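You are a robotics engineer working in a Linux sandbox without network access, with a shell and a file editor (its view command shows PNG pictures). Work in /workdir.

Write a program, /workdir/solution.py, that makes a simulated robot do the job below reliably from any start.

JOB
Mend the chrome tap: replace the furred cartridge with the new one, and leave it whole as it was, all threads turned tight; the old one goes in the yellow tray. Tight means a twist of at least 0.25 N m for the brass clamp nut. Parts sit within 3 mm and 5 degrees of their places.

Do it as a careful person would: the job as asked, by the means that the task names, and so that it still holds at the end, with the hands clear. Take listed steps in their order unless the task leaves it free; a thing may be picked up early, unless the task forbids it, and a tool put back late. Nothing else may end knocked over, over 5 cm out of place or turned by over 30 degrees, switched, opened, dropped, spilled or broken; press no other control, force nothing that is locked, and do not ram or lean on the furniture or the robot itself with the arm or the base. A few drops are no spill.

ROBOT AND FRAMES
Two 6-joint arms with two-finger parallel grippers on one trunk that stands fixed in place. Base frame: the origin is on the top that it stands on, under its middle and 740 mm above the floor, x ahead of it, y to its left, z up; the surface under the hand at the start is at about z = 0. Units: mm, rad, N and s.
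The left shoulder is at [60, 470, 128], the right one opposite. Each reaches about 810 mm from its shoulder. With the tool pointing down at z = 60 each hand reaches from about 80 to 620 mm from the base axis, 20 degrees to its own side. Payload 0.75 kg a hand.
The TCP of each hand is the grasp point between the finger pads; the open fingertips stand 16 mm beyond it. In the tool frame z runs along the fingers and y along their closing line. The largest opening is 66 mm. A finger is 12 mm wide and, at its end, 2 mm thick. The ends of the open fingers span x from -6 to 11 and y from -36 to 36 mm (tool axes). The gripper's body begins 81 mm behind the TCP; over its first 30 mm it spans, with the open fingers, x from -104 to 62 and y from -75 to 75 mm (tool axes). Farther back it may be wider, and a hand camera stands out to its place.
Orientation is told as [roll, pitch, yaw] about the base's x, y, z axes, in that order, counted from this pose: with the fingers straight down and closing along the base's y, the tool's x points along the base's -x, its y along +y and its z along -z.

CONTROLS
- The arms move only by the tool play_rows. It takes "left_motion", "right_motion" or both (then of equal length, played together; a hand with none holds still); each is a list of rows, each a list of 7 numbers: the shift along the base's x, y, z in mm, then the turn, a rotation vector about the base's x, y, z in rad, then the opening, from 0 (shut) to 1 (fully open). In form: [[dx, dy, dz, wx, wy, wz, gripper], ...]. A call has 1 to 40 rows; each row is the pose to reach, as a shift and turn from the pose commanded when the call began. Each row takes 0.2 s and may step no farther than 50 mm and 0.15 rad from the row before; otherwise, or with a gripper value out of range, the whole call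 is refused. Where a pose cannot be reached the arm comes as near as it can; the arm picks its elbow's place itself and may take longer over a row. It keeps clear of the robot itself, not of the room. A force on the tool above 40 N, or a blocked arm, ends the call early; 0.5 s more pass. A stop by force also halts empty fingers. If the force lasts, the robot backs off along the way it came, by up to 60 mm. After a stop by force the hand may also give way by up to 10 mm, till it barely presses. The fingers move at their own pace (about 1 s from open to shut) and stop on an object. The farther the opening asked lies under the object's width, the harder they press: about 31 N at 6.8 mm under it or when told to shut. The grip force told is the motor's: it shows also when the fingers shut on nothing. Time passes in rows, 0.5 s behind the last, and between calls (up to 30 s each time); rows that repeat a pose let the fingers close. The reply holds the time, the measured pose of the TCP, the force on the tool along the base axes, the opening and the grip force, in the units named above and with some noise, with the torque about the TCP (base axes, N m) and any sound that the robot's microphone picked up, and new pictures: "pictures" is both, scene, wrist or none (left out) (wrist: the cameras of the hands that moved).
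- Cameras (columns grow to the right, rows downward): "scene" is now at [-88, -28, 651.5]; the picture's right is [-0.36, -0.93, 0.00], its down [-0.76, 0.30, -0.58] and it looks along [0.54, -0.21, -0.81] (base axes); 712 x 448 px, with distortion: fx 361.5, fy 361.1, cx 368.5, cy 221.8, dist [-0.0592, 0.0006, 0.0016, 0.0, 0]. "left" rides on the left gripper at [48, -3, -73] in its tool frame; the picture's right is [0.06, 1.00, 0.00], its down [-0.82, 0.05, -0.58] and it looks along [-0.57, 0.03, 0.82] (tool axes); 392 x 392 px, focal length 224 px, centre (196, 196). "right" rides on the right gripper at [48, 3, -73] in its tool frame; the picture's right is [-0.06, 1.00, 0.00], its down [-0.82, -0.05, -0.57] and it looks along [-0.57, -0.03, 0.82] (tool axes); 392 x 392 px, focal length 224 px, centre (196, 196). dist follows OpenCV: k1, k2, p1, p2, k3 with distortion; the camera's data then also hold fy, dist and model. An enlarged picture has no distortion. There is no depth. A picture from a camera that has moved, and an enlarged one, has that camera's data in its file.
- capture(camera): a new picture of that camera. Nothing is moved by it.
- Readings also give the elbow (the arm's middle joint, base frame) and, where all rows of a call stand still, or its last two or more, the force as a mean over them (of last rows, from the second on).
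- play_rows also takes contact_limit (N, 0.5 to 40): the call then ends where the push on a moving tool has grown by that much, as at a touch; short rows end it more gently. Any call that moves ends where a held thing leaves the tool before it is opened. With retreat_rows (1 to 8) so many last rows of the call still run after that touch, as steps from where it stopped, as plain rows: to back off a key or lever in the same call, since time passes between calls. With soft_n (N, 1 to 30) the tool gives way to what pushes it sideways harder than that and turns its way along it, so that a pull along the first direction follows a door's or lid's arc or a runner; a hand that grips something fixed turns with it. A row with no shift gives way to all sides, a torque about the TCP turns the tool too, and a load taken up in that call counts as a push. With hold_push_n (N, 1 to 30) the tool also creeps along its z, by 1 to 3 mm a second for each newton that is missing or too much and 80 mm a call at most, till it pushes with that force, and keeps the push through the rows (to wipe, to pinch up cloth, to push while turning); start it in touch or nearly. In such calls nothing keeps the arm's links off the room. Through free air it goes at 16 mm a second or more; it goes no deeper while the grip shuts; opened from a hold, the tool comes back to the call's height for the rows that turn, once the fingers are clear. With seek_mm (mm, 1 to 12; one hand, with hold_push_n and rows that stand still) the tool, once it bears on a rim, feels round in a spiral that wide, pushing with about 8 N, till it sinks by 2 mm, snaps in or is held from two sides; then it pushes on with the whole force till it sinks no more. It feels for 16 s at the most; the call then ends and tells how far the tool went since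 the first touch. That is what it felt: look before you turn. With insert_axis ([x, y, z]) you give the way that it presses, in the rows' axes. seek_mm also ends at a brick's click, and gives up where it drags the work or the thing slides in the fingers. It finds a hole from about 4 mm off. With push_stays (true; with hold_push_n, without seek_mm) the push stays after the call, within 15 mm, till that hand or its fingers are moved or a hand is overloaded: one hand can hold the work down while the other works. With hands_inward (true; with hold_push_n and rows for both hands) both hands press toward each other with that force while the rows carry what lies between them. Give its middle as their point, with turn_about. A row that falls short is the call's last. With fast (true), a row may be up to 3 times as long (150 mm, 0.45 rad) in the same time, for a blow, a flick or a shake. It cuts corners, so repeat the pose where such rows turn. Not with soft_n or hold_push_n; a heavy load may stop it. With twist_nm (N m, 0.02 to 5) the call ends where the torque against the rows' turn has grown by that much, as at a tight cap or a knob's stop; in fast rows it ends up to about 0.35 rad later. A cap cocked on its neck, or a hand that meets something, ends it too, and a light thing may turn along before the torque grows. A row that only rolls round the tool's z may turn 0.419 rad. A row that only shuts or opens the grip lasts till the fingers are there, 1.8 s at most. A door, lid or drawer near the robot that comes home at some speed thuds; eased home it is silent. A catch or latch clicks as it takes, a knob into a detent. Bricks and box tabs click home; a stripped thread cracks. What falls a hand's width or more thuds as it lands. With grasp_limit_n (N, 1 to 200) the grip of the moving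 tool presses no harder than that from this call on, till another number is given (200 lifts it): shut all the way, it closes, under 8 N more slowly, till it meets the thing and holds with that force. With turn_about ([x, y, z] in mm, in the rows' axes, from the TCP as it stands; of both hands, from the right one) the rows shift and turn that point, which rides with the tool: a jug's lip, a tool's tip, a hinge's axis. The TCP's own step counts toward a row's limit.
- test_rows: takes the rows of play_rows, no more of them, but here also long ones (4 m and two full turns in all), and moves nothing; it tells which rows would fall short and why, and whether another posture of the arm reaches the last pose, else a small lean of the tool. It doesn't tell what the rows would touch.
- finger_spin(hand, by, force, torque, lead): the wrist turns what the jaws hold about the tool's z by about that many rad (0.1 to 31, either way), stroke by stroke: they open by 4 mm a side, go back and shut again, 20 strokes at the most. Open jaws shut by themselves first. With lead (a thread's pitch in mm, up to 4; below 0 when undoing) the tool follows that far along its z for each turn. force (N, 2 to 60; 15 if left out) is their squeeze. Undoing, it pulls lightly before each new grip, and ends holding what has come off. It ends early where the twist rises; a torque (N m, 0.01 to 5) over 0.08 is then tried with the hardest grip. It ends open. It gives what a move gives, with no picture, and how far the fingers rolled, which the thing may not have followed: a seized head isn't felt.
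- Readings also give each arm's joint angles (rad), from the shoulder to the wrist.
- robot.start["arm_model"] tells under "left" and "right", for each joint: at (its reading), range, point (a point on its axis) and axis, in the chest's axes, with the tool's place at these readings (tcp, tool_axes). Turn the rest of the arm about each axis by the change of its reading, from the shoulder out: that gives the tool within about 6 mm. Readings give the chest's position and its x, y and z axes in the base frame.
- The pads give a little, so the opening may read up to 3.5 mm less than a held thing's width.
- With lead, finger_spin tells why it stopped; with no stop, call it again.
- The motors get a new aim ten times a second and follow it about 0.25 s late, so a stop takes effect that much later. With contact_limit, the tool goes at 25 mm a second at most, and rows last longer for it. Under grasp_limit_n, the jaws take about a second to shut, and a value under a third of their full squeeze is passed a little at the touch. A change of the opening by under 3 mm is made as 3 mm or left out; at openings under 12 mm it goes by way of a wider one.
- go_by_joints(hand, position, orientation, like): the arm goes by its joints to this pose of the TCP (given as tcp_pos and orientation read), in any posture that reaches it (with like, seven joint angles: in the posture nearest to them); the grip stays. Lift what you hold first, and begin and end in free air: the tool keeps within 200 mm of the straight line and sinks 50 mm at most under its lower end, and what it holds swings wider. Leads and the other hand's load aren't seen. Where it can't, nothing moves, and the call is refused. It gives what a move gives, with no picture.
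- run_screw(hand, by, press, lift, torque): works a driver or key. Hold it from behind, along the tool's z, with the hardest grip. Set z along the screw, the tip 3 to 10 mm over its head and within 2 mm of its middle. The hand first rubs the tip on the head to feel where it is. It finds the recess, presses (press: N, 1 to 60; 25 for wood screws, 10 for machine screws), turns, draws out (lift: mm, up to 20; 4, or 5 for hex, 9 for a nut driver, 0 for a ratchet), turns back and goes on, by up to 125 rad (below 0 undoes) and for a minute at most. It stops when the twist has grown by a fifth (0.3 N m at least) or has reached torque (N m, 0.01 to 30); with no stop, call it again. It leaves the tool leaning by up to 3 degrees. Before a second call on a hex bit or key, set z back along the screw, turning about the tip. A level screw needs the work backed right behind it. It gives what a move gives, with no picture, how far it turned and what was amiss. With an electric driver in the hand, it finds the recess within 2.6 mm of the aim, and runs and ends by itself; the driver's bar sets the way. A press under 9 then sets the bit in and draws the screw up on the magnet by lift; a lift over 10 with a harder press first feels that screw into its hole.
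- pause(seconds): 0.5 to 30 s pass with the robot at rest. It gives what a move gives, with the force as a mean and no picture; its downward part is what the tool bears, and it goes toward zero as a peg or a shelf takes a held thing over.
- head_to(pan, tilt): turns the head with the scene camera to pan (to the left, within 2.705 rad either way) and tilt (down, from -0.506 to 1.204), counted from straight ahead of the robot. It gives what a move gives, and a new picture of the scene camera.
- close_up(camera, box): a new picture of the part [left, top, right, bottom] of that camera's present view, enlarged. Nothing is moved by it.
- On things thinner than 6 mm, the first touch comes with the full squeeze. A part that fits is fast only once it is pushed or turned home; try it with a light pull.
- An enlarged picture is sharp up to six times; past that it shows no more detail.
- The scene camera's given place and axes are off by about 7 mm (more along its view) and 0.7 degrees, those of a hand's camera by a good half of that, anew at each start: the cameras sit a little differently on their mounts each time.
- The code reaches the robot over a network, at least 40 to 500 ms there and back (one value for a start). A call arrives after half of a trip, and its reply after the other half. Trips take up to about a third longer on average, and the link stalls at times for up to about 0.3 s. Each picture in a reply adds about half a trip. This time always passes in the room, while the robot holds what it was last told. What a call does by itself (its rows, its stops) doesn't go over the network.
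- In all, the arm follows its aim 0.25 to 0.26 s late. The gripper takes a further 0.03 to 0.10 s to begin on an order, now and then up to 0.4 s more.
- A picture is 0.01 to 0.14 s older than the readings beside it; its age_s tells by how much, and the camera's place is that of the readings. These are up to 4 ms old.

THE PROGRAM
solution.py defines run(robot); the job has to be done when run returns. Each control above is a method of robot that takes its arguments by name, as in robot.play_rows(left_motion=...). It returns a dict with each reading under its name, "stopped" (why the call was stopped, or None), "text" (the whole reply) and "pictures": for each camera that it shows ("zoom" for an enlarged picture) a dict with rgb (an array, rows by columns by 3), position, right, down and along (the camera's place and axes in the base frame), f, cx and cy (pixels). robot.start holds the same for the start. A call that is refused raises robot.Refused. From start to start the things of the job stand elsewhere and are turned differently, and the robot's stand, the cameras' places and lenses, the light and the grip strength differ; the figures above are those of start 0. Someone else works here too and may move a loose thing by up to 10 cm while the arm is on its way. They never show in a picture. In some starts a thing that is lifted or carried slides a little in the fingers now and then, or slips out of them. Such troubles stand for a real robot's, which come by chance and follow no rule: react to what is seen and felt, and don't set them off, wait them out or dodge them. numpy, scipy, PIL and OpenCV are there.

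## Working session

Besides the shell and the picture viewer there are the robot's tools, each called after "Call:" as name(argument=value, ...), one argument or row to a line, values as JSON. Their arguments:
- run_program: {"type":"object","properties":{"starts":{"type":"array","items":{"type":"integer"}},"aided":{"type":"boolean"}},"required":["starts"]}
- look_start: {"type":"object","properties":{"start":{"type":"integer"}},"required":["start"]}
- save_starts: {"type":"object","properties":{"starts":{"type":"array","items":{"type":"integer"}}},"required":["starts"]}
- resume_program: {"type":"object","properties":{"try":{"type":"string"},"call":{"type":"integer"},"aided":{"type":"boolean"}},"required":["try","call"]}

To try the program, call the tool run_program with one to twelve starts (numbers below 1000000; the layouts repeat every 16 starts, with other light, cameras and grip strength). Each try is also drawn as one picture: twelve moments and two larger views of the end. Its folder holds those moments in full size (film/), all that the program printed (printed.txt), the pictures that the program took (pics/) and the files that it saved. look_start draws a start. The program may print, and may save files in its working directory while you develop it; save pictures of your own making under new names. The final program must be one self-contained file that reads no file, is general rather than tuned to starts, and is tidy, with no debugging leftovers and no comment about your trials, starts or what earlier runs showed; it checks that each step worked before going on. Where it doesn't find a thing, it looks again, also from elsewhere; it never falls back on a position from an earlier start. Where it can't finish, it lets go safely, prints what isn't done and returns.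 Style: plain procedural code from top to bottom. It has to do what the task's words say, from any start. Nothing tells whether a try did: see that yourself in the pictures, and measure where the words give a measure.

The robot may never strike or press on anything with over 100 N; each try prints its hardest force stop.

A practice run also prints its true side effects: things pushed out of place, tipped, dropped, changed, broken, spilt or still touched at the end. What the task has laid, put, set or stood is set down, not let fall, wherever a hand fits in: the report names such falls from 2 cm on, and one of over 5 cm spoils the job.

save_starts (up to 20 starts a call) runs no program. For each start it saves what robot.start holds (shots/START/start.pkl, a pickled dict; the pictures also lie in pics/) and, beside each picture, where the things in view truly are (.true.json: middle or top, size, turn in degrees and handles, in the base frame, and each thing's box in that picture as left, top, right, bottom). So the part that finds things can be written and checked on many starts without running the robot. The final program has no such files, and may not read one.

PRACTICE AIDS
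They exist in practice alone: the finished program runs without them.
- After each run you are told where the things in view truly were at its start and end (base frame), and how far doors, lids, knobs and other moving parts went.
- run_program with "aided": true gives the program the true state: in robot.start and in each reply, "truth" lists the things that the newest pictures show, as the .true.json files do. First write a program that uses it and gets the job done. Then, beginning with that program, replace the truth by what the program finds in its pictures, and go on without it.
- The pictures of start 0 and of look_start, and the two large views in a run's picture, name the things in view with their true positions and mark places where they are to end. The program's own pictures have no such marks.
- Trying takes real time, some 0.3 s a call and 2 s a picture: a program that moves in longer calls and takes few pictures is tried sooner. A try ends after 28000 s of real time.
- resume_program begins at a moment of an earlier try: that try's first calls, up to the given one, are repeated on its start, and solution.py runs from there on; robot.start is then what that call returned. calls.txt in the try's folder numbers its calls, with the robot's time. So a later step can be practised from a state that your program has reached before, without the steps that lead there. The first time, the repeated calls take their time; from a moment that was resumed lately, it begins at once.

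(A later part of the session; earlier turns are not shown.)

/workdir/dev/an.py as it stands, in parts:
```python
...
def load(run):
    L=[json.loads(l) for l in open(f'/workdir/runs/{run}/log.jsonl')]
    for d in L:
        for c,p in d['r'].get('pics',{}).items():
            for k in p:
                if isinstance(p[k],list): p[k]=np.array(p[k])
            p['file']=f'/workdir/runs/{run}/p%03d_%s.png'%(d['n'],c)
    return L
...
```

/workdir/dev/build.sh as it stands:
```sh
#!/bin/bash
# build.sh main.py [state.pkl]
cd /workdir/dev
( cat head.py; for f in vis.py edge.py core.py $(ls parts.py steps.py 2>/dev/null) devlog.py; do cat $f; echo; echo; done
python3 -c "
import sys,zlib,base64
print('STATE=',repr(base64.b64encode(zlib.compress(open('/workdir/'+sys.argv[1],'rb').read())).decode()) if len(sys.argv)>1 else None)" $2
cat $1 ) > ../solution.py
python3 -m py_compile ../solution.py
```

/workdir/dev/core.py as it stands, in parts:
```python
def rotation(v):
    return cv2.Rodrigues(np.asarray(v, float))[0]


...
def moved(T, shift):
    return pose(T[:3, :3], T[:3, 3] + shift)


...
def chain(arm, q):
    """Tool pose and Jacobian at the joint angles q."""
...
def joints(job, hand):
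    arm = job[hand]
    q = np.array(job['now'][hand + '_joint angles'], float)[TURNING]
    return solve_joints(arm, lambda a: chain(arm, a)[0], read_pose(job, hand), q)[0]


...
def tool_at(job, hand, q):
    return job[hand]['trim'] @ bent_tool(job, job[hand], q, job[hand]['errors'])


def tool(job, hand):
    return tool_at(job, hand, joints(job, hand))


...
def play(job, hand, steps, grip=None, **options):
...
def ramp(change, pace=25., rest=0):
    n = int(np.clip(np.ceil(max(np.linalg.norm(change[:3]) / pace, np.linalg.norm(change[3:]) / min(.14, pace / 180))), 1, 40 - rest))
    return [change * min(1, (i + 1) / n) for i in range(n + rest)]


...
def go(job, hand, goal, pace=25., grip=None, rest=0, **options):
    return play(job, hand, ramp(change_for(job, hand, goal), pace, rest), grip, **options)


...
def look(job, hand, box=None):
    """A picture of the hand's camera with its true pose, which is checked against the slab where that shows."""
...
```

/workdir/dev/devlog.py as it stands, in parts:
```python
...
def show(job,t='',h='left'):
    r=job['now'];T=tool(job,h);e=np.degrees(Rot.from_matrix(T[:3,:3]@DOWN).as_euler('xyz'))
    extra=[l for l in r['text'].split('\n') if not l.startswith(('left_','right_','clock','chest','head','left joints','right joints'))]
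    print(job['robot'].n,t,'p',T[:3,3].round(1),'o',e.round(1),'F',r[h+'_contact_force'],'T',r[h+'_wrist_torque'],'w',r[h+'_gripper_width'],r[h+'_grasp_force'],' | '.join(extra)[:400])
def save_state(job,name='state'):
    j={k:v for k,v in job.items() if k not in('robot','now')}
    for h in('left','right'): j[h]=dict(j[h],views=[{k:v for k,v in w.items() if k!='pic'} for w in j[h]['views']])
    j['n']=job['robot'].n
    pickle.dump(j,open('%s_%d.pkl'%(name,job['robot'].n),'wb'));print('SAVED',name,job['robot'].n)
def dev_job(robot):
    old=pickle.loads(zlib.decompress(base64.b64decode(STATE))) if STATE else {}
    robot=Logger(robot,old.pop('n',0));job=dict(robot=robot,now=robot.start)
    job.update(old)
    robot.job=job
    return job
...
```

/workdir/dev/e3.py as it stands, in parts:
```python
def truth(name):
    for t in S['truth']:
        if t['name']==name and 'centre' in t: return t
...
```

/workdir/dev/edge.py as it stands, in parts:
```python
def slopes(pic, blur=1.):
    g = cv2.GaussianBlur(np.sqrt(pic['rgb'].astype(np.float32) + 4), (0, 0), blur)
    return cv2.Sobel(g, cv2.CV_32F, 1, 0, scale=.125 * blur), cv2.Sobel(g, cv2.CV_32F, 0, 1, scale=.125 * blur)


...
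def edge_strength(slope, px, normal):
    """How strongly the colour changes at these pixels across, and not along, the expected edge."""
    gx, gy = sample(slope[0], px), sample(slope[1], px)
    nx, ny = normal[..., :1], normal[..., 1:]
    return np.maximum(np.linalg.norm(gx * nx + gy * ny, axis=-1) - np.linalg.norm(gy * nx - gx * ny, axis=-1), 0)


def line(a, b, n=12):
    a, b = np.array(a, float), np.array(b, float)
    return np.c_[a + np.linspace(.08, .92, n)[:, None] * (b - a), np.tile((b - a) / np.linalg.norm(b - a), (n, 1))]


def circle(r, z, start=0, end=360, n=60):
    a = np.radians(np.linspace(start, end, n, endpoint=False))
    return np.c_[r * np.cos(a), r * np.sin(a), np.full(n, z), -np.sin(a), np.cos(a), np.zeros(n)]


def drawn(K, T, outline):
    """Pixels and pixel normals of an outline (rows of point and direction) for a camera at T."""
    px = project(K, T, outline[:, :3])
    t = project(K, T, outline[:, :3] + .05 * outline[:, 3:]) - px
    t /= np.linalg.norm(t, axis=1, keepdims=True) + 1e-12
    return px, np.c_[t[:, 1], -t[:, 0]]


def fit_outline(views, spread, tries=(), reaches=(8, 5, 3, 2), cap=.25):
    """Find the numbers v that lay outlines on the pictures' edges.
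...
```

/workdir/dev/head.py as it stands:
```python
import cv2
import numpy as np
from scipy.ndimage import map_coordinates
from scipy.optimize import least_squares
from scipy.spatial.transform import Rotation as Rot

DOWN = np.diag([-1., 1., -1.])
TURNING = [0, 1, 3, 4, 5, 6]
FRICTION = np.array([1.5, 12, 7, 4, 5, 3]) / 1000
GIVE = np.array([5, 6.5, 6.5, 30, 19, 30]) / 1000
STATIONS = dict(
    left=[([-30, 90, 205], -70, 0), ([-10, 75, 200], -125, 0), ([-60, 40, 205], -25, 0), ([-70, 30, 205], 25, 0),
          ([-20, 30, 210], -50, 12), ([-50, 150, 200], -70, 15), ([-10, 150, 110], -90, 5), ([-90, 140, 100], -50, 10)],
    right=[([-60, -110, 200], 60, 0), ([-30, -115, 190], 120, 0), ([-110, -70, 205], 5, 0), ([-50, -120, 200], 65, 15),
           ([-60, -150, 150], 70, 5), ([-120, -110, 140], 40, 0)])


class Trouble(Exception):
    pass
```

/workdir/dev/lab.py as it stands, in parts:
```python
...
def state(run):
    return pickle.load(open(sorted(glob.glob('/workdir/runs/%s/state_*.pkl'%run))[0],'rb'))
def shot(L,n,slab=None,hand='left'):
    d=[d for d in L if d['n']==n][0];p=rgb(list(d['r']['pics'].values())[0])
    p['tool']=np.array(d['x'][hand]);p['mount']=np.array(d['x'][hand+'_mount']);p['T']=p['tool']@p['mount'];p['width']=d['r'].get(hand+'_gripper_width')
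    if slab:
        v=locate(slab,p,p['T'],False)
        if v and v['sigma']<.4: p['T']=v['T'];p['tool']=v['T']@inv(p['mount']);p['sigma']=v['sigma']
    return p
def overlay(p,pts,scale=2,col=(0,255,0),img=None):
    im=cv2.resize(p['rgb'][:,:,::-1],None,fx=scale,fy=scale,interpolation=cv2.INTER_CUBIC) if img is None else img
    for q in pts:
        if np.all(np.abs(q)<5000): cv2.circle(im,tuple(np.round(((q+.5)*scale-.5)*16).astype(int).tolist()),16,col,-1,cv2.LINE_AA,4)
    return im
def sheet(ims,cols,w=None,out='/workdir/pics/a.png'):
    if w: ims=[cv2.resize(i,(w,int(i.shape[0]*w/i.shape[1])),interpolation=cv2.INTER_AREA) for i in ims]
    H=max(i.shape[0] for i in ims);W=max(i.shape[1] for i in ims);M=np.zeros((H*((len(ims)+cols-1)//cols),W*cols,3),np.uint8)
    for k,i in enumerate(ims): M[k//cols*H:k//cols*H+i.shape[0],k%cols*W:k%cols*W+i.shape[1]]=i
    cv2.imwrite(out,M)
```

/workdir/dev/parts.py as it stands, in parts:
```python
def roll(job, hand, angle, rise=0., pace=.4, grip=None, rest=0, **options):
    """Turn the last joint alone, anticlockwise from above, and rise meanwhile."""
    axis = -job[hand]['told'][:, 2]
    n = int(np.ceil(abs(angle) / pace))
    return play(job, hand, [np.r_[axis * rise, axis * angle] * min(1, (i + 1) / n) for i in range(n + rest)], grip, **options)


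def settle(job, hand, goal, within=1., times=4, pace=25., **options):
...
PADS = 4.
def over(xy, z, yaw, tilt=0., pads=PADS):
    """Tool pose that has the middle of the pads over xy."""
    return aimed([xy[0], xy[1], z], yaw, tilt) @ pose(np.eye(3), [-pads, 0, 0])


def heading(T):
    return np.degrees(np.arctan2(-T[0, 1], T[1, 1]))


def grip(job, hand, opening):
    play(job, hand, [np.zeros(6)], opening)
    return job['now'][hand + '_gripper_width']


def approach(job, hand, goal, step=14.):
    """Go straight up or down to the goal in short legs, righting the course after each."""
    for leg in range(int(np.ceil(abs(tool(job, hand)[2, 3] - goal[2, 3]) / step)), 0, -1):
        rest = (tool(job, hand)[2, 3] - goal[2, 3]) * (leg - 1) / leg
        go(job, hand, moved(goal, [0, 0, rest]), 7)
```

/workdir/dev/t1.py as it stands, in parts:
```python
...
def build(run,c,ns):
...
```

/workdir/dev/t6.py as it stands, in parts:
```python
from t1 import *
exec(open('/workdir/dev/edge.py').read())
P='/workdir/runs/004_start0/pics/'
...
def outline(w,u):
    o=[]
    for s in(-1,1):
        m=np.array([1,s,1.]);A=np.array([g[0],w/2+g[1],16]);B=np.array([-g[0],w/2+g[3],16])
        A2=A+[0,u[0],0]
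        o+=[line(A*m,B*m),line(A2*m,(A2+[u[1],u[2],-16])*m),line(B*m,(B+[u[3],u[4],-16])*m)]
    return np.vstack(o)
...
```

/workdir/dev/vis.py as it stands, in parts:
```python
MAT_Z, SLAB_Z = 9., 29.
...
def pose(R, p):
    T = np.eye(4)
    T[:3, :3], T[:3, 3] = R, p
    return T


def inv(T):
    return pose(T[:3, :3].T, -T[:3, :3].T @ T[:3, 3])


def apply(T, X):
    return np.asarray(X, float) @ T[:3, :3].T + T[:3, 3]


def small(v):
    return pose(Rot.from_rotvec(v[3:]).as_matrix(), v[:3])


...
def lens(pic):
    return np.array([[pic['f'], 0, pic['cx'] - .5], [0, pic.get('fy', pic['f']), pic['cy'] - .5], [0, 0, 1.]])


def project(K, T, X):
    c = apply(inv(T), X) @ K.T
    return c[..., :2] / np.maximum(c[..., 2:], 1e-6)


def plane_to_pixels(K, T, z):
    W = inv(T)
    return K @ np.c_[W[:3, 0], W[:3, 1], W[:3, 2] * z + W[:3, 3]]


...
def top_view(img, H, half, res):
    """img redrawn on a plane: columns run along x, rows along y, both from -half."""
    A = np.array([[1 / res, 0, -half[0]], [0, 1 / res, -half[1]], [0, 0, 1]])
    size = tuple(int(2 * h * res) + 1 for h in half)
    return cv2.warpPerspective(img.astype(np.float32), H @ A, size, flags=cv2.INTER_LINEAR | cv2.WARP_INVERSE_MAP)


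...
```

View /workdir/pics/a.png

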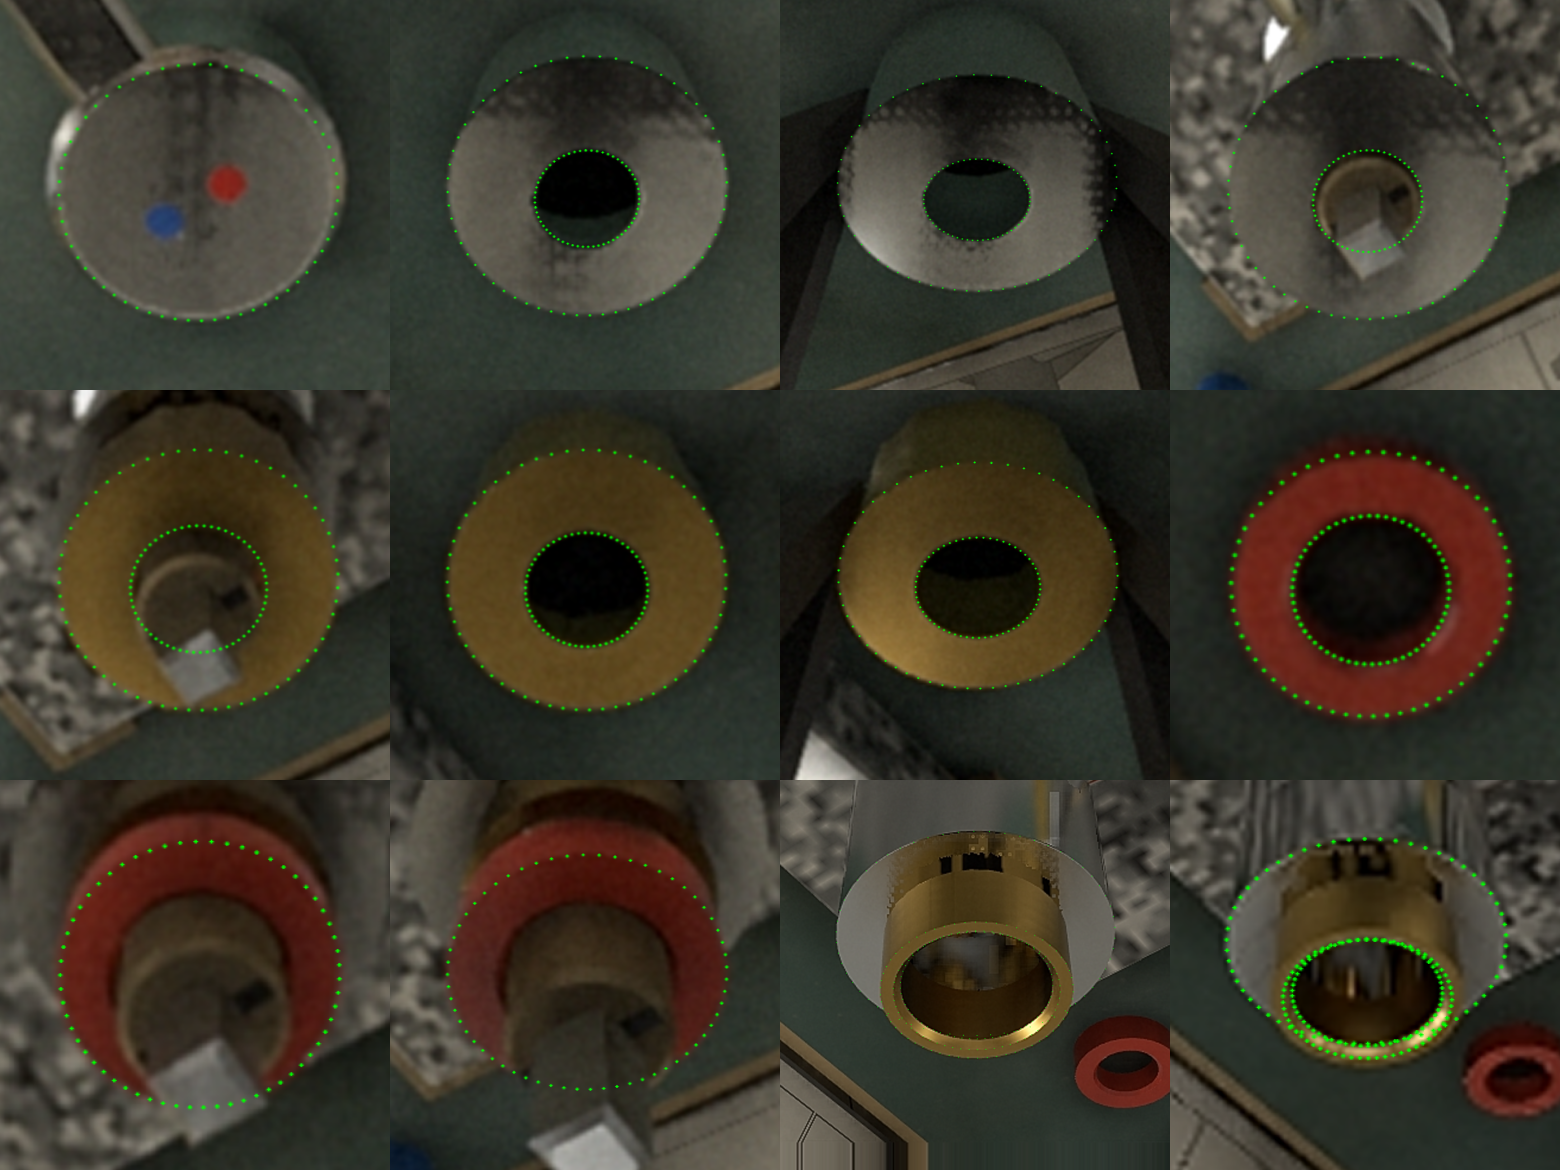

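```bash
cd /workdir/dev; cat > shapes.py <<'E'
# Each part is told from the middle of its top face: arcs are (radius, height, from, to) in degrees from the
# side that faces the camera, flanks (radius, bottom, top); seat is the top's height on the tap, hold the
# height of the pads' middle, width what the gripper reads on it.
PARTS = dict(
    lever=dict(arcs=[(22.5, 0, 0, 360)], flanks=[], height=26, seat=165, hold=-5, width=46.7, place=(-95, 235)),
    shroud=dict(arcs=[(25.15, 0, 0, 360), (9.8, 0, 0, 360)], flanks=[], height=38, seat=139, hold=-14, width=48.7, place=(0, 235)),
    nut=dict(arcs=[(21.15, 0, 0, 360), (9.6, 0, 0, 360)], flanks=[], height=27, seat=133, hold=-5, width=40.3, place=(-50, 150)),
    ring=dict(arcs=[(16.15, 0, 0, 360), (9.6, 0, -80, 80)], flanks=[], height=9, seat=129, hold=8, width=30., place=(35, 145)),
    cartridge=dict(arcs=[(12.5, -21.5, -100, 100), (12.5, -59, -70, 70), (8.8, 0, -100, 100)], flanks=[(12.5, -59, -21.5), (8.8, -21.5, 0)],
                   height=63.5, seat=141.5, hold=-4, width=16.5),
    socket=dict(arcs=[(16.55, 0, 0, 360), (13.2, -1.5, 0, 360), (25.15, -13, -110, 110)], flanks=[], seat=114))


def outline_of(part, P, eye):
    """The edges that a turned part at the pose P shows to an eye."""
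    x, y, _ = apply(inv(P), eye)
    out = [circle(r, z, a, b, int(np.clip(r * (b - a) / 100, 16, 70))) for r, z, a, b in part['arcs']]
    for r, low, high in part['flanks']:
        a = np.arccos(r / max(r, np.hypot(x, y)))
        out += [line([r * np.cos(a), side * r * np.sin(a), low], [r * np.cos(a), side * r * np.sin(a), high], int((high - low) / 2)) for side in (-1, 1)]
    out, P = np.vstack(out), P @ small([0, 0, 0, 0, 0, np.arctan2(y, x)])
    return np.c_[apply(P, out[:, :3]), out[:, 3:] @ P[:3, :3].T]


def grid(reach, step):
    axes = [np.arange(-np.ceil(r / step), np.ceil(r / step) + 1) * step for r in reach]
    return np.stack(np.meshgrid(*axes), -1).reshape(-1, len(reach))


def scan(pic, outline, shifts, blur):
    """How well an outline lies on the picture's edges at each of these shifts."""
    slope, scores = slopes(pic, blur), []
    for some in np.array_split(shifts, len(shifts) // 2000 + 1):
        px, normal = drawn(lens(pic), pic['T'], outline + np.c_[some, 0 * some][:, None])
        scores.append(np.minimum(edge_strength(slope, px, normal) / .25, 1).mean(1))
    return np.concatenate(scores)


def fit_part(pic, name, guess, reach, lean=(1e-4, 1e-4)):
    """The pose of a part that lies within reach (mm, along its own axes) of the guess, and the share of it seen."""
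    part, K, eye = PARTS[name], lens(pic), pic['T'][:3, 3]
    scale = K[0, 0] / np.linalg.norm(guess[:3, 3] - eye)
    step = max(2.5 / scale, (np.prod([2 * r for r in reach if r > 1]) / 20000) ** (1 / sum(r > 1 for r in reach)))
    shifts = grid([r * (r > 1) for r in reach], step) @ guess[:3, :3].T
    start = moved(guess, shifts[np.argmax(scan(pic, outline_of(part, guess, eye), shifts, .8 * step * scale))])
    v, seen = fit_outline([(pic, lambda v: drawn(K, pic['T'], outline_of(part, start @ small(np.r_[v, 0]), eye)))], np.r_[np.clip(reach, 1e-3, 5), lean], reaches=(4, 3, 2))
    return start @ small(np.r_[v, 0]), seen


def face(pic, P, half, res):
    """The picture redrawn on the plane through P's x and y axes."""
    return top_view(pic['rgb'], plane_to_pixels(lens(pic), inv(P) @ pic['T'], 0), [half, half], res)


def lever_turn(pic, P):
    """P turned so that its y axis runs from the lever's blue dot to its red one; None if they don't show."""
    top = np.log(cv2.GaussianBlur(face(pic, P, 12, 4), (0, 0), 2) + 8)
    top -= np.median(top, (0, 1))
    dots = []
    for colour in (top[..., 0] - top[..., 1], top[..., 2] - top[..., 0]):
        m = cv2.moments(np.clip(colour - colour.max() / 2, 0, None))
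        if colour.max() < .3:
            return None
        dots.append(np.array([m['m10'], m['m01']]) / m['m00'] / 4 - 12)
    across = dots[0] - dots[1]
    print('      dots', np.round(dots, 2).ravel(), np.linalg.norm(across).round(2))
    return P @ small([0, 0, 0, 0, 0, np.arctan2(-across[0], across[1])])
E
python3 - <<'E'
import re
s=open('/workdir/dev/edge.py').read()
s=s.replace("""    px = project(K, T, outline[:, :3])
    t = project(K, T, outline[:, :3] + .05 * outline[:, 3:]) - px
    t /= np.linalg.norm(t, axis=1, keepdims=True) + 1e-12
    return px, np.c_[t[:, 1], -t[:, 0]]""","""    px = project(K, T, outline[..., :3])
    t = project(K, T, outline[..., :3] + .05 * outline[..., 3:]) - px
    return px, t[..., ::-1] * [1, -1] / (np.linalg.norm(t, axis=-1, keepdims=True) + 1e-12)""")
open('/workdir/dev/edge.py','w').write(s)
s=open('/workdir/dev/build.sh').read()
s=s.replace("$(ls parts.py steps.py 2>/dev/null)","shapes.py parts.py $(ls steps.py 2>/dev/null)")
open('/workdir/dev/build.sh','w').write(s)
E
cat > t19.py <<'E'
from lab import *
import time
A=load('018_start2');B=load('019_start2');C=load('020_start2');slab=state('019_start2')['slab']
ims=[]
def crop(p,px):
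    c=px.mean(0).astype(int);im=overlay(p,px,4);h=min(max(np.ptp(px,axis=0))*.7,190)
    ims.append(cv2.getRectSubPix(im,(int(h*8),int(h*8)),tuple((c*4).astype(float))))
def t(L,n,name,xy,z,reach,lean=(1e-4,1e-4),hand='left'):
    p=shot(L,n,slab,hand);t0=time.time()
    G=pose(np.eye(3),[*xy,z]) if xy is not None else p['tool']@pose(DOWN,[4,0,PARTS[name]['hold']])
    P,seen=fit_part(p,name,G,reach,lean)
    print(n,name,P[:3,3],'lean',np.degrees(P[:2,2]),round(seen,2),'%.2fs'%(time.time()-t0), 'in tool',(inv(p['tool'])@P)[:3,3])
    if name=='lever': Q=lever_turn(p,P);print('   yaw',np.degrees(np.arctan2(Q[1,0],Q[0,0])))
    crop(p,drawn(lens(p),p['T'],outline_of(PARTS[name],P,p['T'][:3,3]))[0])
t(A,61,'lever',(-20,150),35,(100,100,0))
t(A,81,'shroud',(0,150),47,(100,100,0))
t(B,132,'nut',(0,150),36,(100,100,0))
t(B,155,'ring',(0,150),18,(100,100,0))
H=((10,2,10),(.02,.1))
t(A,58,'lever',None,0,*H)
t(A,78,'shroud',None,0,*H)
t(B,129,'nut',None,0,*H)
t(B,122,'nut',None,0,*H)
t(B,152,'ring',None,0,*H)
t(B,147,'ring',None,0,*H)
t(B,176,'cartridge',None,0,*H)
t(C,194,'socket',(0,0),114,(6,6,6),hand='right')
sheet(ims,4,390)
E
python3 t19.py
```

```text
61 lever [-54.284 196.344  35.   ] lean [0. 0.] 0.84 0.26s in tool [-4.711  0.261 46.923]
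      dots [-0.67  5.76 -0.4  -6.17] 11.93
   yaw 1.3118966868725637
81 shroud [ 32.128 199.086  47.   ] lean [-0.  0.] 1.0 0.52s in tool [ 0.987  1.46  37.478]
132 nut [-26.667 138.75   36.   ] lean [-0.  0.] 1.0 0.59s in tool [-0.205 -0.26  42.351]
155 ring [ 43.582 138.538  18.   ] lean [-0.  0.] 1.0 0.47s in tool [-1.139  0.999 56.016]
58 lever [-56.069 198.324  35.834] lean [-1.055  4.711] 0.9 0.14s in tool [-1.063  0.613 -7.872]
      dots [-1.48  4.02  4.54 -5.5 ] 11.26
   yaw -2.3160393779198976
78 shroud [ 31.817 199.299  47.433] lean [0.15  0.237] 0.93 0.19s in tool [  2.527   0.123 -15.985]
129 nut [-26.469 138.479  36.136] lean [0.374 0.478] 1.0 0.18s in tool [ 0.785  0.014 -4.353]Traceback (most recent call last):
  File "/workdir/dev/t19.py", line 23, in <module>
    t(B,122,'nut',None,0,*H)
    ~^^^^^^^^^^^^^^^^^^^^^^^
  File "/workdir/dev/t19.py", line 9, in t
    p=shot(L,n,slab,hand);t0=time.time()
  File "/workdir/dev/lab.py", line 9, in shot
    p['tool']=np.array(d['x'][hand]);p['mount']=np.array(d['x'][hand+'_mount']);p['T']=p['tool']@p['mount'];p['width']=d['r'].get(hand+'_gripper_width')
                       ~~~~~~^^^^^^
KeyError: 'left'
```

View /workdir/pics/a.png

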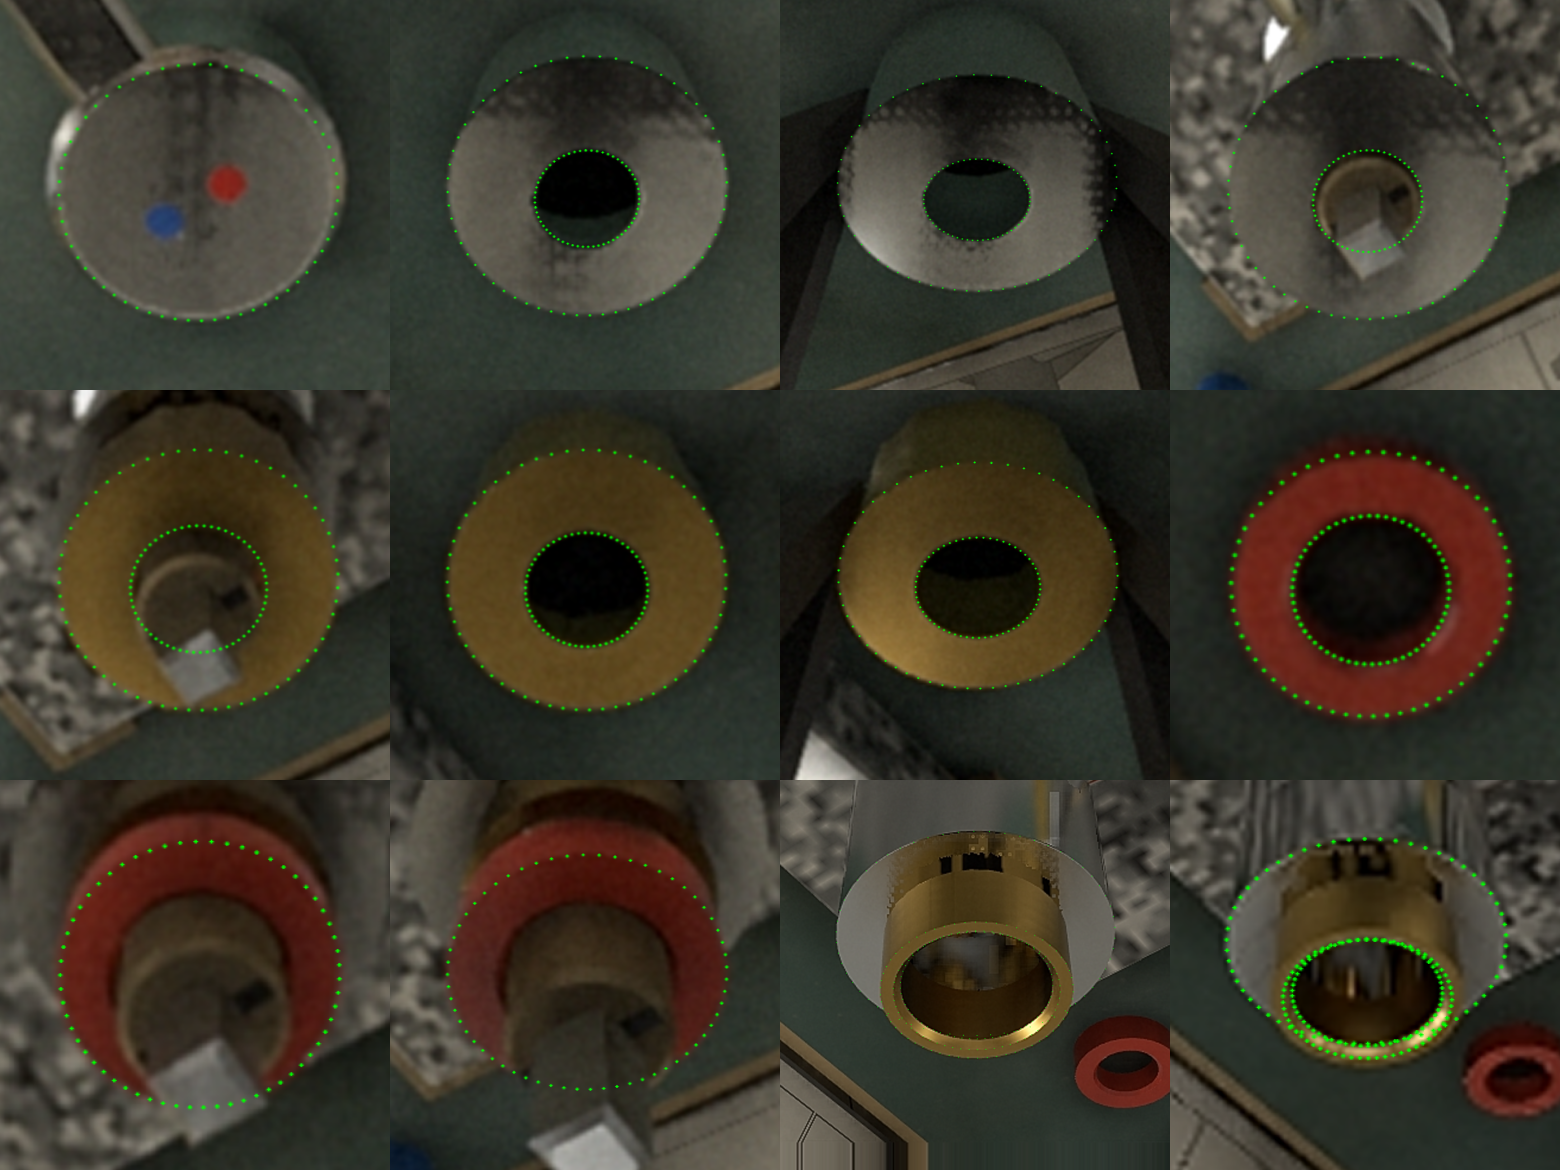

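```bash
cd /workdir/dev; sed -i 's/t(B,122/t(A,122/; s/sheet(ims,4,390)/sheet(ims[4:],4,300)/' t19.py; python3 t19.py | tail -6
```

```text
129 nut [-26.469 138.479  36.136] lean [0.374 0.478] 1.0 0.20s in tool [ 0.785  0.014 -4.353]
122 nut [ -0.232   0.157 193.492] lean [-0.048 -0.507] 0.9 0.23s in tool [ 0.678 -0.038 -3.788]
152 ring [ 43.504 137.588  18.992] lean [-1.417  1.497] 1.0 0.11s in tool [-0.036  0.285  6.672]
147 ring [  2.255  -1.048 180.573] lean [-3.502  6.035] 0.77 0.22s in tool [1.365 0.315 6.144]
176 cartridge [  8.135  -5.114 187.747] lean [-1.371  0.047] 0.78 0.24s in tool [-3.942  0.742  1.808]
194 socket [  0.369  -0.329 114.758] lean [ 0.    -0.001] 0.94 0.89s in tool [-99.069  -7.55   57.712]
```

```bash
cd /workdir/dev
cat > steps.py <<'E'
YAW, SLANT = -35., 35.
VIEW = [49, 0, 343, 294]
STEM_TOP = 158.


def upright(xy, z, turn=0.):
    return pose(rotation([0, 0, np.radians(turn)]), [xy[0], xy[1], z])


def holding(name, P, yaw, tilt=0.):
    """The tool pose that grips the part standing at P."""
    return over(P[:2, 3], P[2, 3] + PARTS[name]['hold'], yaw, tilt, 0 if name == 'nut' else PADS)


def see_held(job, hand, name):
    """Measure how the part lies in the fingers; false if it is not there."""
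    arm = job[hand]
    pic = look(job, hand, VIEW)
    T = tool(job, hand)
    P, seen = fit_part(pic, name, T @ arm['held'], (10, 2, 10), (.02, .1))
    report(job, 'held ' + name, P, seen, inv(T) @ P)
    if seen < .55 or abs(job['now'][hand + '_gripper_width'] - PARTS[name]['width']) > 4:
        return False
    arm['held'] = arm['keyed'] = inv(T) @ P
    if name == 'lever':
        arm['keyed'] = inv(T) @ lever_turn(pic, P)
    return True


def part_at(job, hand):
    return tool(job, hand) @ job[hand]['keyed']


def carry(job, hand, P, pace=25., **options):
    return go(job, hand, P @ inv(job[hand]['keyed']), pace, **options)


def take_hold(job, hand, name, P):
    width = grip(job, hand, 0)
    T = tool(job, hand)
    job[hand]['held'] = job[hand]['keyed'] = inv(T) @ upright(P[:2, 3], P[2, 3], heading(T))
    return abs(width - PARTS[name]['width']) < 3


def see_on_tap(job, name, reach=(4, 4, 0)):
    pic = look(job, 'left', VIEW)
    P, seen = fit_part(pic, name, upright(job['axis'], PARTS[name]['seat']), reach)
    report(job, 'on tap ' + name, P, seen)
    return P if seen > .5 else None


def clear_of_tap(name, yaw=YAW):
    return upright([0, 0], STEM_TOP + PARTS[name]['height'] + 9, yaw)


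def wind_to(job, angle, **options):
    return roll(job, 'left', angle - joints(job, 'left')[5], **options)


def unscrew(job):
    for stroke in range(4):
        grip(job, 'left', .85)
        wind_to(job, -2.6)
        P = upright(job['axis'], PARTS['nut']['seat'] + 1.25 * stroke)
        settle(job, 'left', holding('nut', P, heading(tool(job, 'left'))), 1.2, 3)
        take_hold(job, 'left', 'nut', P)
        roll(job, 'left', 5.2, 1.25)
        show(job, 'stroke')
    job['left']['held'] = moved(job['left']['held'], [0, 0, 0])


def take_off(job, name):
    part = PARTS[name]
    go(job, 'left', over([0, 0], 190, YAW), 30, 1., rest=1)
    P = see_on_tap(job, name)
    if name in ('shroud', 'nut'):
        job['axis'] = P[:2, 3]
    approach(job, 'left', holding(name, P, YAW))
    if name == 'nut':
        unscrew(job)
    else:
        settle(job, 'left', holding(name, P, YAW), 1.5, 2)
        take_hold(job, 'left', name, P)
    show(job, 'gripped')
    if name == 'lever':
        play(job, 'left', ramp(np.array([0, 0, 26., 0, 0, 0]), 13))
    else:
        here = tool(job, 'left')
        approach(job, 'left', moved(here, [0, 0, STEM_TOP + part['height'] + 8 - part_at(job, 'left')[2, 3]]))
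    show(job, 'lifted')
    see_held(job, 'left', name)


def set_down(job, name):
    part = PARTS[name]
    turn = 0 if name == 'lever' else YAW
    here = tool(job, 'left')
    go(job, 'left', moved(here, [-25, 70, 0]), 30)
    if name == 'nut':
        roll(job, 'left', np.radians((YAW - heading(here)) % 360 - 360))
    P = upright(part['place'], MAT_Z + part['height'], turn)
    carry(job, 'left', upright([P[0, 3] * .8, 140], 150, turn), 30)
    carry(job, 'left', moved(P, [0, 0, 25]), 30, rest=1)
    see_held(job, 'left', name)
    for below in (2, 4, 6):
        carry(job, 'left', moved(P, [0, 0, -below]), 6)
        show(job, 'down %.1f' % (part_at(job, 'left')[2, 3] - P[2, 3]))
        if part_at(job, 'left')[2, 3] < P[2, 3] + 1:
            break
    job['places'][name] = part_at(job, 'left')[:2, 3]
    grip(job, 'left', 1)
    go(job, 'left', moved(tool(job, 'left'), [0, 0, 70]), 20)
    go(job, 'left', over([-30, 100], 190, YAW), 35)


def push_down(job, hand, force, seconds=2., **options):
    q = joints(job, hand)
    down = chain(job[hand], q)[0][:3, :3] @ tool_at(job, hand, q)[:3, :3].T @ [0, 0, -1]
    return play(job, hand, [np.zeros(6)] * int(seconds / .2), hold_push_n=force, **options) if hand == 'left' else \
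        play(job, hand, [np.zeros(6)] * int(seconds / .2), hold_push_n=force, insert_axis=down.tolist(), **options)


def see_on_mat(job, hand, name, xy, reach):
    pic = look(job, hand, VIEW)
    P, seen = fit_part(pic, name, upright(xy, MAT_Z + PARTS[name]['height']), (reach, reach, 0))
    report(job, 'on mat ' + name, P, seen)
    return P if seen > .6 else None


def fetch(job, name):
    xy = job['places'][name]
    go(job, 'left', over([-30, 100], 190, YAW), 35, 1.)
    go(job, 'left', over(xy, 110, YAW), 35, rest=1)
    P = see_on_mat(job, 'left', name, xy, 30)
    go(job, 'left', moved(holding(name, P, YAW), [0, 0, 35]), 15, rest=1)
    P = see_on_mat(job, 'left', name, P[:2, 3], 10)
    approach(job, 'left', holding(name, P, YAW))
    take_hold(job, 'left', name, P)
    show(job, 'gripped')
    go(job, 'left', moved(tool(job, 'left'), [0, 0, 45]), 15, rest=1)
    see_held(job, 'left', name)


def line_up(job, hand, name, target, z):
    for attempt in range(4):
        carry(job, hand, moved(target, [0, 0, z - target[2, 3]]), 7)
        miss = part_at(job, hand)[:3, 3] - target[:3, 3]
        show(job, 'line up %s' % miss.round(1), hand)
        if np.linalg.norm(miss[:2]) < .9:
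            return


def put_on(job, name, meets):
    part = PARTS[name]
    turn = 0 if name == 'lever' else YAW
    clear = STEM_TOP + part['height']
    carry(job, 'left', upright([-25, 80], clear + 12, turn), 30)
    carry(job, 'left', upright(job['axis'], clear + 12, turn), 20, rest=1)
    see_held(job, 'left', name)
    target = upright(job['axis'], part['seat'], turn)
    if clear > meets + 5:
        carry(job, 'left', upright(job['axis'], (clear + 12 + meets + 3) / 2, turn), 7)
    line_up(job, 'left', name, target, meets + 3)
    see_held(job, 'left', name)
    save_state(job)
    push_down(job, 'left', 8, 4)
    show(job, 'pushed')
    see_held(job, 'left', name)
    save_state(job)


def let_go(job, hand='left'):
    grip(job, hand, 1)
    here = tool(job, hand)
    approach(job, hand, moved(here, [0, 0, 188 - here[2, 3]]), 25)
E
cat >> devlog.py <<'E'
def report(job,t,P,seen,H=None):
    key=dict(lever='lever',shroud='shroud',nut='nut',ring='ring',cartridge=job.get('which','furred'),socket='body')[t.split()[-1]]
    tr=[v for k,v in job['robot'].truth.items() if key in k]
    print(job['robot'].n,' ',t,P[:3,3].round(1),'lean',np.degrees(P[:2,2]).round(1),'seen %.2f'%seen,'' if H is None else 'in tool %s'%H[:3,3].round(1),'slab',job.get('looked') and job['looked'][:2],'| T',*[(v['centre'],v['yaw'],v['tilt']) for v in tr])
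E
cat > e11.py <<'E'
def run(robot):
    job=dev_job(robot);job['axis']=np.zeros(2);job['places']={}
    go(job,'left',over([-30,100],195,YAW),35)
    for name in ('lever','shroud','nut','ring'):
        take_off(job,name)
        if name=='lever': look(job,'left',[130,130,270,270])
        set_down(job,name)
    go(job,'left',over([0,0],175,YAW),30,rest=1);look(job,'left',VIEW);look(job,'left',[150,120,250,220])
    go(job,'left',over([-130,230],200,-45),35)
    save_state(job)
    go(job,'right',over([-60,-100],200,57,SLANT),35)
    go(job,'right',over([0,0],190,57,SLANT),25,rest=1);look(job,'right',VIEW);look(job,'right',[130,20,270,160]);show(job,'','right')
    P=upright(job['axis'],141.5)
    approach(job,'right',holding('cartridge',P,57,SLANT));look(job,'right',VIEW);show(job,'','right')
    save_state(job)
    take_hold(job,'right','cartridge',P);show(job,'','right');see_held(job,'right','cartridge')
    approach(job,'right',moved(tool(job,'right'),[0,0,48]));show(job,'','right');see_held(job,'right','cartridge')
    save_state(job)
E
./build.sh e11.py runs/015_start2/state_44.pkl
```

```text
(no output)
```

Call:
resume_program(
  try="015_start2",
  call=44,
  aided=true,
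)

```text
start 2: the program ran to its end; ended at 239 s after 133 calls; force stops 3, the hardest at 43 N; side effects: tp old is still touched; picture: runs/021_start2/film.png
truly, at the start (base frame, mm): new cartridge middle [485.0, -90.0, 49.0], turned -7.0 degrees; chrome shroud middle [390.0, 40.0, 120.0], turned -90.0 degrees; chrome tap lever middle [357.0, 40.0, 152.0], turned -90.0 degrees; yellow tray top [250.0, -175.0, 13.0], turned -90.0 degrees; yellow tray middle [250.0, -175.0, 24.0], turned -90.0 degrees; mixer tap body middle [344.0, 40.0, 62.0], turned -90.0 degrees; green work shorts middle [111.0, 795.0, 33.0], its own corners (two of the hem, then the upper outer ends) [[59.0, 803.0, 1.0], [64.0, 686.0, 1.0], [172.0, 672.0, 3.0], [199.0, 821.0, 3.0]], the middle of its top edge [127.0, 716.0, 1.0], 18% lying open; plumbing job board middle [350.0, 40.0, 14.0], turned -90.0 degrees; tap leaflet middle [620.0, 40.0, 133.0], turned -90.0 degrees
truly, at the end (base frame, mm): new cartridge middle [485.0, -90.0, 49.0], turned -7.0 degrees; red thrust ring middle [442.0, 191.0, 14.0], turned 13.0 degrees; brass clamp nut middle [339.0, 191.0, 23.0], turned -113.0 degrees; chrome shroud middle [390.0, 276.0, 28.0], turned -90.0 degrees; chrome tap lever middle [261.0, 274.0, 22.0], turned -89.0 degrees; furred cartridge middle [392.0, 48.0, 171.0], turned -78.0 degrees; yellow tray top [250.0, -175.0, 13.0], turned -90.0 degrees; mixer tap body middle [352.0, 41.0, 63.0], turned -82.0 degrees; plumbing job board middle [350.0, 40.0, 14.0], turned -90.0 degrees; tap leaflet middle [620.0, 40.0, 133.0], turned -90.0 degrees; yellow tray middle [250.0, -175.0, 24.0], turned -90.0 degrees
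4 151.   26. ] o [  0.8   0.2 -34.8] F [-3.7, 5.0, 11.7] T [-0.22, 0.15, -0.03] w 40.0 33.0 
131 down 0.6 p [-50.2 150.8  25.6] o [  0.5   0.3 -35.3] F [-12.5, 14.0, 22.5] T [-0.04, 0.11, -0.1] w 40.0 32.3 
136   on tap ring [  1.7  -1.2 129. ] lean [ 0. -0.] seen 0.91  slab (212, 0.06) | T ([391.0, 39.0, 125.0], -52.0, 0)
142 gripped p [  3.1  -2.4 132.6] o [ -0.    0.6 -34.7] F [-6.1, 6.9, -1.1] T [-0.21, -0.28, 0.04] w 30.2 32.7 
146 lifted p [  4.   -3.6 178.1] o [ -0.2   0.5 -34.6] F [3.7, -4.0, 3.4] T [0.22, 0.06, 0.04] w 30.2 33.0 
147   held ring [  0.4  -0.9 175.7] lean [-12.1   9.4] seen 0.81 in tool [4.4 0.1 2.3] slab (189, 0.09) | T ([391.0, 39.0, 172.0], -53.0, 0)
151   held ring [-25.   89.7 156.5] lean [-5.5 12.3] seen 0.41 in tool [8.  0.3 1.2] slab (59, 0.78) | T ([376.0, 117.0, 177.0], -60.0, 51)
152 down 134.2 p [-18.   78.5 153.6] o [ -3.5  11.4 -47.6] F [-1.2, -0.2, -5.2] T [0.54, 0.44, -0.12] w 18.1 32.7 stops so far: 2, the hardest at 43 N | stopped in row 8 (left hand): the force on the tool passed its limit at 40 N (the readings are from after the stop); the commanded pose is now the measured one
153 down 120.5 p [-22.1  65.6 140.2] o [ -4.1   8.2 -49.4] F [0.9, -0.4, 1.0] T [-0.25, -0.15, 0.04] w 12.2 33.3 stops so far: 3, the hardest at 43 N | stopped in row 11 (left hand): the force on the tool passed its limit at 40 N (the readings are from after the stop); the commanded pose is now the measured one
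154 down 6.5 p [ 32.7 137.   25.6] o [  0.3  15.2 -36.3] F [-4.7, -0.4, 20.9] T [0.23, 0.31, -0.12] w 12.0 33.0 stops so far: 3, the hardest at 43 N
SAVED state 161
165  p [  3.5   3.8 188.7] o [ -0.1 -35.1  57.1] F [-7.8, -11.9, -4.2] T [0.24, -0.12, -0.04] w 65.4 0.0 stops so far: 3, the hardest at 43 N
170  p [  1.3  -3.7 133.7] o [  3.  -32.5  47.4] F [1.8, 2.2, 3.6] T [-0.15, 0.16, -0.02] w 65.4 0.1 stops so far: 3, the hardest at 43 N
SAVED state 170
171  p [ -0.8  -2.8 130.9] o [  3.6 -32.2  46.6] F [-2.7, -3.3, 1.1] T [-0.12, 0.03, -0.15] w 31.8 32.8 stops so far: 3, the hardest at 43 N
172   held cartridge [ -0.6  -2.  142.8] lean [-2.1 -4.1] seen 0.78 in tool [-6.5  1.  -9.9] slab (59, 0.2) | T ([394.0, 46.0, 122.0], -79.0, 4)
176  p [  0.6  -1.  181.7] o [  3.5 -32.2  47.3] F [0.8, 1.7, -5.9] T [0.13, -0.17, 0.02] w 23.5 33.1 stops so far: 3, the hardest at 43 N
177   held cartridge [  1.1  -0.7 191.8] lean [-0.4 -3.4] seen 0.78 in tool [-5.8  0.4 -8.3] slab (29, 0.37) | T ([392.0, 48.0, 171.0], -78.0, 4)
SAVED state 177
```

```bash
cd /workdir; cut -c1-230 runs/021_start2/printed.txt | head -42; sed -n '143,156p' runs/021_start2/calls.txt | cut -c1-200
```

```text
47   on tap lever [  1.6  -0.3 165. ] lean [-0. -0.] seen 0.80  slab (145, 0.12) | T ([357.0, 40.0, 152.0], -90.0, 0)
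51 gripped p [  3.9  -2.5 160.1] o [ -0.2  -0.1 -34.9] F [13.1, -17.4, 8.5] T [0.28, 0.35, 0.01] w 47.0 32.5 
52 lifted p [  4.4  -3.5 193. ] o [ -0.4  -0.9 -34.4] F [-9.0, 10.7, -6.2] T [-0.17, -0.17, 0.0] w 47.0 32.4 heard: pop
53   held lever [  2.2  -1.8 197.7] lean [-1.1  1.5] seen 0.91 in tool [ 2.2  0.2 -5.3] slab (108, 0.29) | T ([358.0, 39.0, 185.0], -89.0, 2)
      dots [-3.72  5.03  3.31 -4.96] 12.22
58   held lever [-97.9 240.9  65.8] lean [-0.3  0.2] seen 0.99 in tool [ 2.1  0.2 -5.1] slab None | T ([258.0, 280.0, 52.0], -90.0, 1)
      dots [-3.54  5.03  3.23 -4.94] 12.05
59 down 0.2 p [-93.2 233.4  30. ] o [  0.3   1.2 -34.2] F [-5.3, 6.3, 22.3] T [0.26, 0.34, -0.06] w 47.0 32.5 
64   on tap shroud [  0.9  -0.  139. ] lean [-0.  0.] seen 0.75  slab (193, 0.08) | T ([390.0, 40.0, 120.0], -90.0, 0)
72 gripped p [  4.4  -2.9 128.9] o [ -0.1  -0.1 -34.6] F [4.3, -5.3, 0.5] T [0.12, 0.09, 0.02] w 48.7 32.7 
77 lifted p [  3.7  -2.2 196.1] o [ -0.4  -0.6 -35. ] F [-6.4, 7.9, -1.9] T [-0.24, -0.15, 0.03] w 48.7 32.8 
78   held shroud [ -0.1   0.9 207.4] lean [-0.   0.5] seen 0.91 in tool [  3.9   0.1 -11.3] slab (175, 0.11) | T ([390.0, 41.0, 188.0], -90.0, 1)
82   held shroud [ -3.6 237.1  74.6] lean [-0.1  0.5] seen 0.95 in tool [  3.9   0.1 -11.4] slab None | T ([385.0, 277.0, 55.0], -90.0, 1)
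83 down 0.7 p [  4.6 234.1  36.4] o [  0.   -0.4 -34.9] F [-2.0, 1.0, 9.7] T [0.16, 0.17, 0.02] w 48.7 33.0 
88   on tap nut [  0.9   0.  133. ] lean [-0. -0.] seen 0.88  slab (201, 0.08) | T ([390.0, 40.0, 119.0], -90.0, 0)
99 stroke p [  1.2  -0.1 133.1] o [ 0.   0.2 97.6] F [6.9, -7.9, -0.5] T [0.16, -0.13, -0.08] w 39.9 33.0 
106 stroke p [  1.1  -0.5 133.7] o [ 0.3  0.4 97.9] F [4.8, -6.5, 6.6] T [0.16, 0.18, -0.1] w 39.9 32.9 
112 stroke p [  1.1   1.1 131.4] o [ 0.   0.2 97.9] F [10.9, -12.0, 2.3] T [-0.1, -0.44, -0.03] w 40.0 31.7 
119 stroke p [  1.1   0.2 128.2] o [ 0.6 -0.1 98.2] F [1.9, -3.3, 3.2] T [0.13, 0.24, -0.05] w 40.0 33.0 
119 gripped p [  1.1   0.2 128.2] o [ 0.6 -0.1 98.2] F [1.9, -3.3, 3.2] T [0.13, 0.24, -0.05] w 40.0 33.0 
123 lifted p [  1.   -0.3 185.8] o [ 0.4  0.2 98.2] F [-13.1, 14.8, -7.8] T [-0.25, -0.12, -0.01] w 40.0 33.6 
124   held nut [  0.8  -0.4 196.4] lean [0.5 0.6] seen 0.98 in tool [  0.5  -0.  -10.8] slab (126, 0.18) | T ([390.0, 40.0, 182.0], 20.0, 0)
129   held nut [-52.4 153.6  59.1] lean [0.1 0.7] seen 1.00 in tool [  0.7   0.  -11. ] slab None | T ([337.0, 193.0, 45.0], -113.0, 1)
130 down 1.0 p [-50.4 151.   26. ] o [  0.8   0.2 -34.8] F [-3.7, 5.0, 11.7] T [-0.22, 0.15, -0.03] w 40.0 33.0 
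131 down 0.6 p [-50.2 150.8  25.6] o [  0.5   0.3 -35.3] F [-12.5, 14.0, 22.5] T [-0.04, 0.11, -0.1] w 40.0 32.3 
136   on tap ring [  1.7  -1.2 129. ] lean [ 0. -0.] seen 0.91  slab (212, 0.06) | T ([391.0, 39.0, 125.0], -52.0, 0)
142 gripped p [  3.1  -2.4 132.6] o [ -0.    0.6 -34.7] F [-6.1, 6.9, -1.1] T [-0.21, -0.28, 0.04] w 30.2 32.7 
146 lifted p [  4.   -3.6 178.1] o [ -0.2   0.5 -34.6] F [3.7, -4.0, 3.4] T [0.22, 0.06, 0.04] w 30.2 33.0 
147   held ring [  0.4  -0.9 175.7] lean [-12.1   9.4] seen 0.81 in tool [4.4 0.1 2.3] slab (189, 0.09) | T ([391.0, 39.0, 172.0], -53.0, 0)
151   held ring [-25.   89.7 156.5] lean [-5.5 12.3] seen 0.41 in tool [8.  0.3 1.2] slab (59, 0.78) | T ([376.0, 117.0, 177.0], -60.0, 51)
152 down 134.2 p [-18.   78.5 153.6] o [ -3.5  11.4 -47.6] F [-1.2, -0.2, -5.2] T [0.54, 0.44, -0.12] w 18.1 32.7 stops so far: 2, the hardest at 43 N | stopped in row 8 (left hand): the force on the tool passed its limit at 40 N 
153 down 120.5 p [-22.1  65.6 140.2] o [ -4.1   8.2 -49.4] F [0.9, -0.4, 1.0] T [-0.25, -0.15, 0.04] w 12.2 33.3 stops so far: 3, the hardest at 43 N | stopped in row 11 (left hand): the force on the tool passed its limit at 40 N 
154 down 6.5 p [ 32.7 137.   25.6] o [  0.3  15.2 -36.3] F [-4.7, -0.4, 20.9] T [0.23, 0.31, -0.12] w 12.0 33.0 stops so far: 3, the hardest at 43 N
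SAVED state 161
165  p [  3.5   3.8 188.7] o [ -0.1 -35.1  57.1] F [-7.8, -11.9, -4.2] T [0.24, -0.12, -0.04] w 65.4 0.0 stops so far: 3, the hardest at 43 N
170  p [  1.3  -3.7 133.7] o [  3.  -32.5  47.4] F [1.8, 2.2, 3.6] T [-0.15, 0.16, -0.02] w 65.4 0.1 stops so far: 3, the hardest at 43 N
SAVED state 170
171  p [ -0.8  -2.8 130.9] o [  3.6 -32.2  46.6] F [-2.7, -3.3, 1.1] T [-0.12, 0.03, -0.15] w 31.8 32.8 stops so far: 3, the hardest at 43 N
172   held cartridge [ -0.6  -2.  142.8] lean [-2.1 -4.1] seen 0.78 in tool [-6.5  1.  -9.9] slab (59, 0.2) | T ([394.0, 46.0, 122.0], -79.0, 4)
176  p [  0.6  -1.  181.7] o [  3.5 -32.2  47.3] F [0.8, 1.7, -5.9] T [0.13, -0.17, 0.02] w 23.5 33.1 stops so far: 3, the hardest at 43 N
177   held cartridge [  1.1  -0.7 191.8] lean [-0.4 -3.4] seen 0.78 in tool [-5.8  0.4 -8.3] slab (29, 0.37) | T ([392.0, 48.0, 171.0], -78.0, 4)
SAVED state 177
143 196.1 s play_rows
144 197.1 s play_rows
145 198.1 s play_rows
146 199.0 s play_rows
147 199.1 s close_up
148 200.9 s play_rows
149 202.2 s play_rows
150 203.2 s play_rows
151 203.2 s close_up
152 206.0 s play_rows
153 208.6 s play_rows
154 214.8 s play_rows
155 216.1 s play_rows
156 217.7 s play_rows
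```

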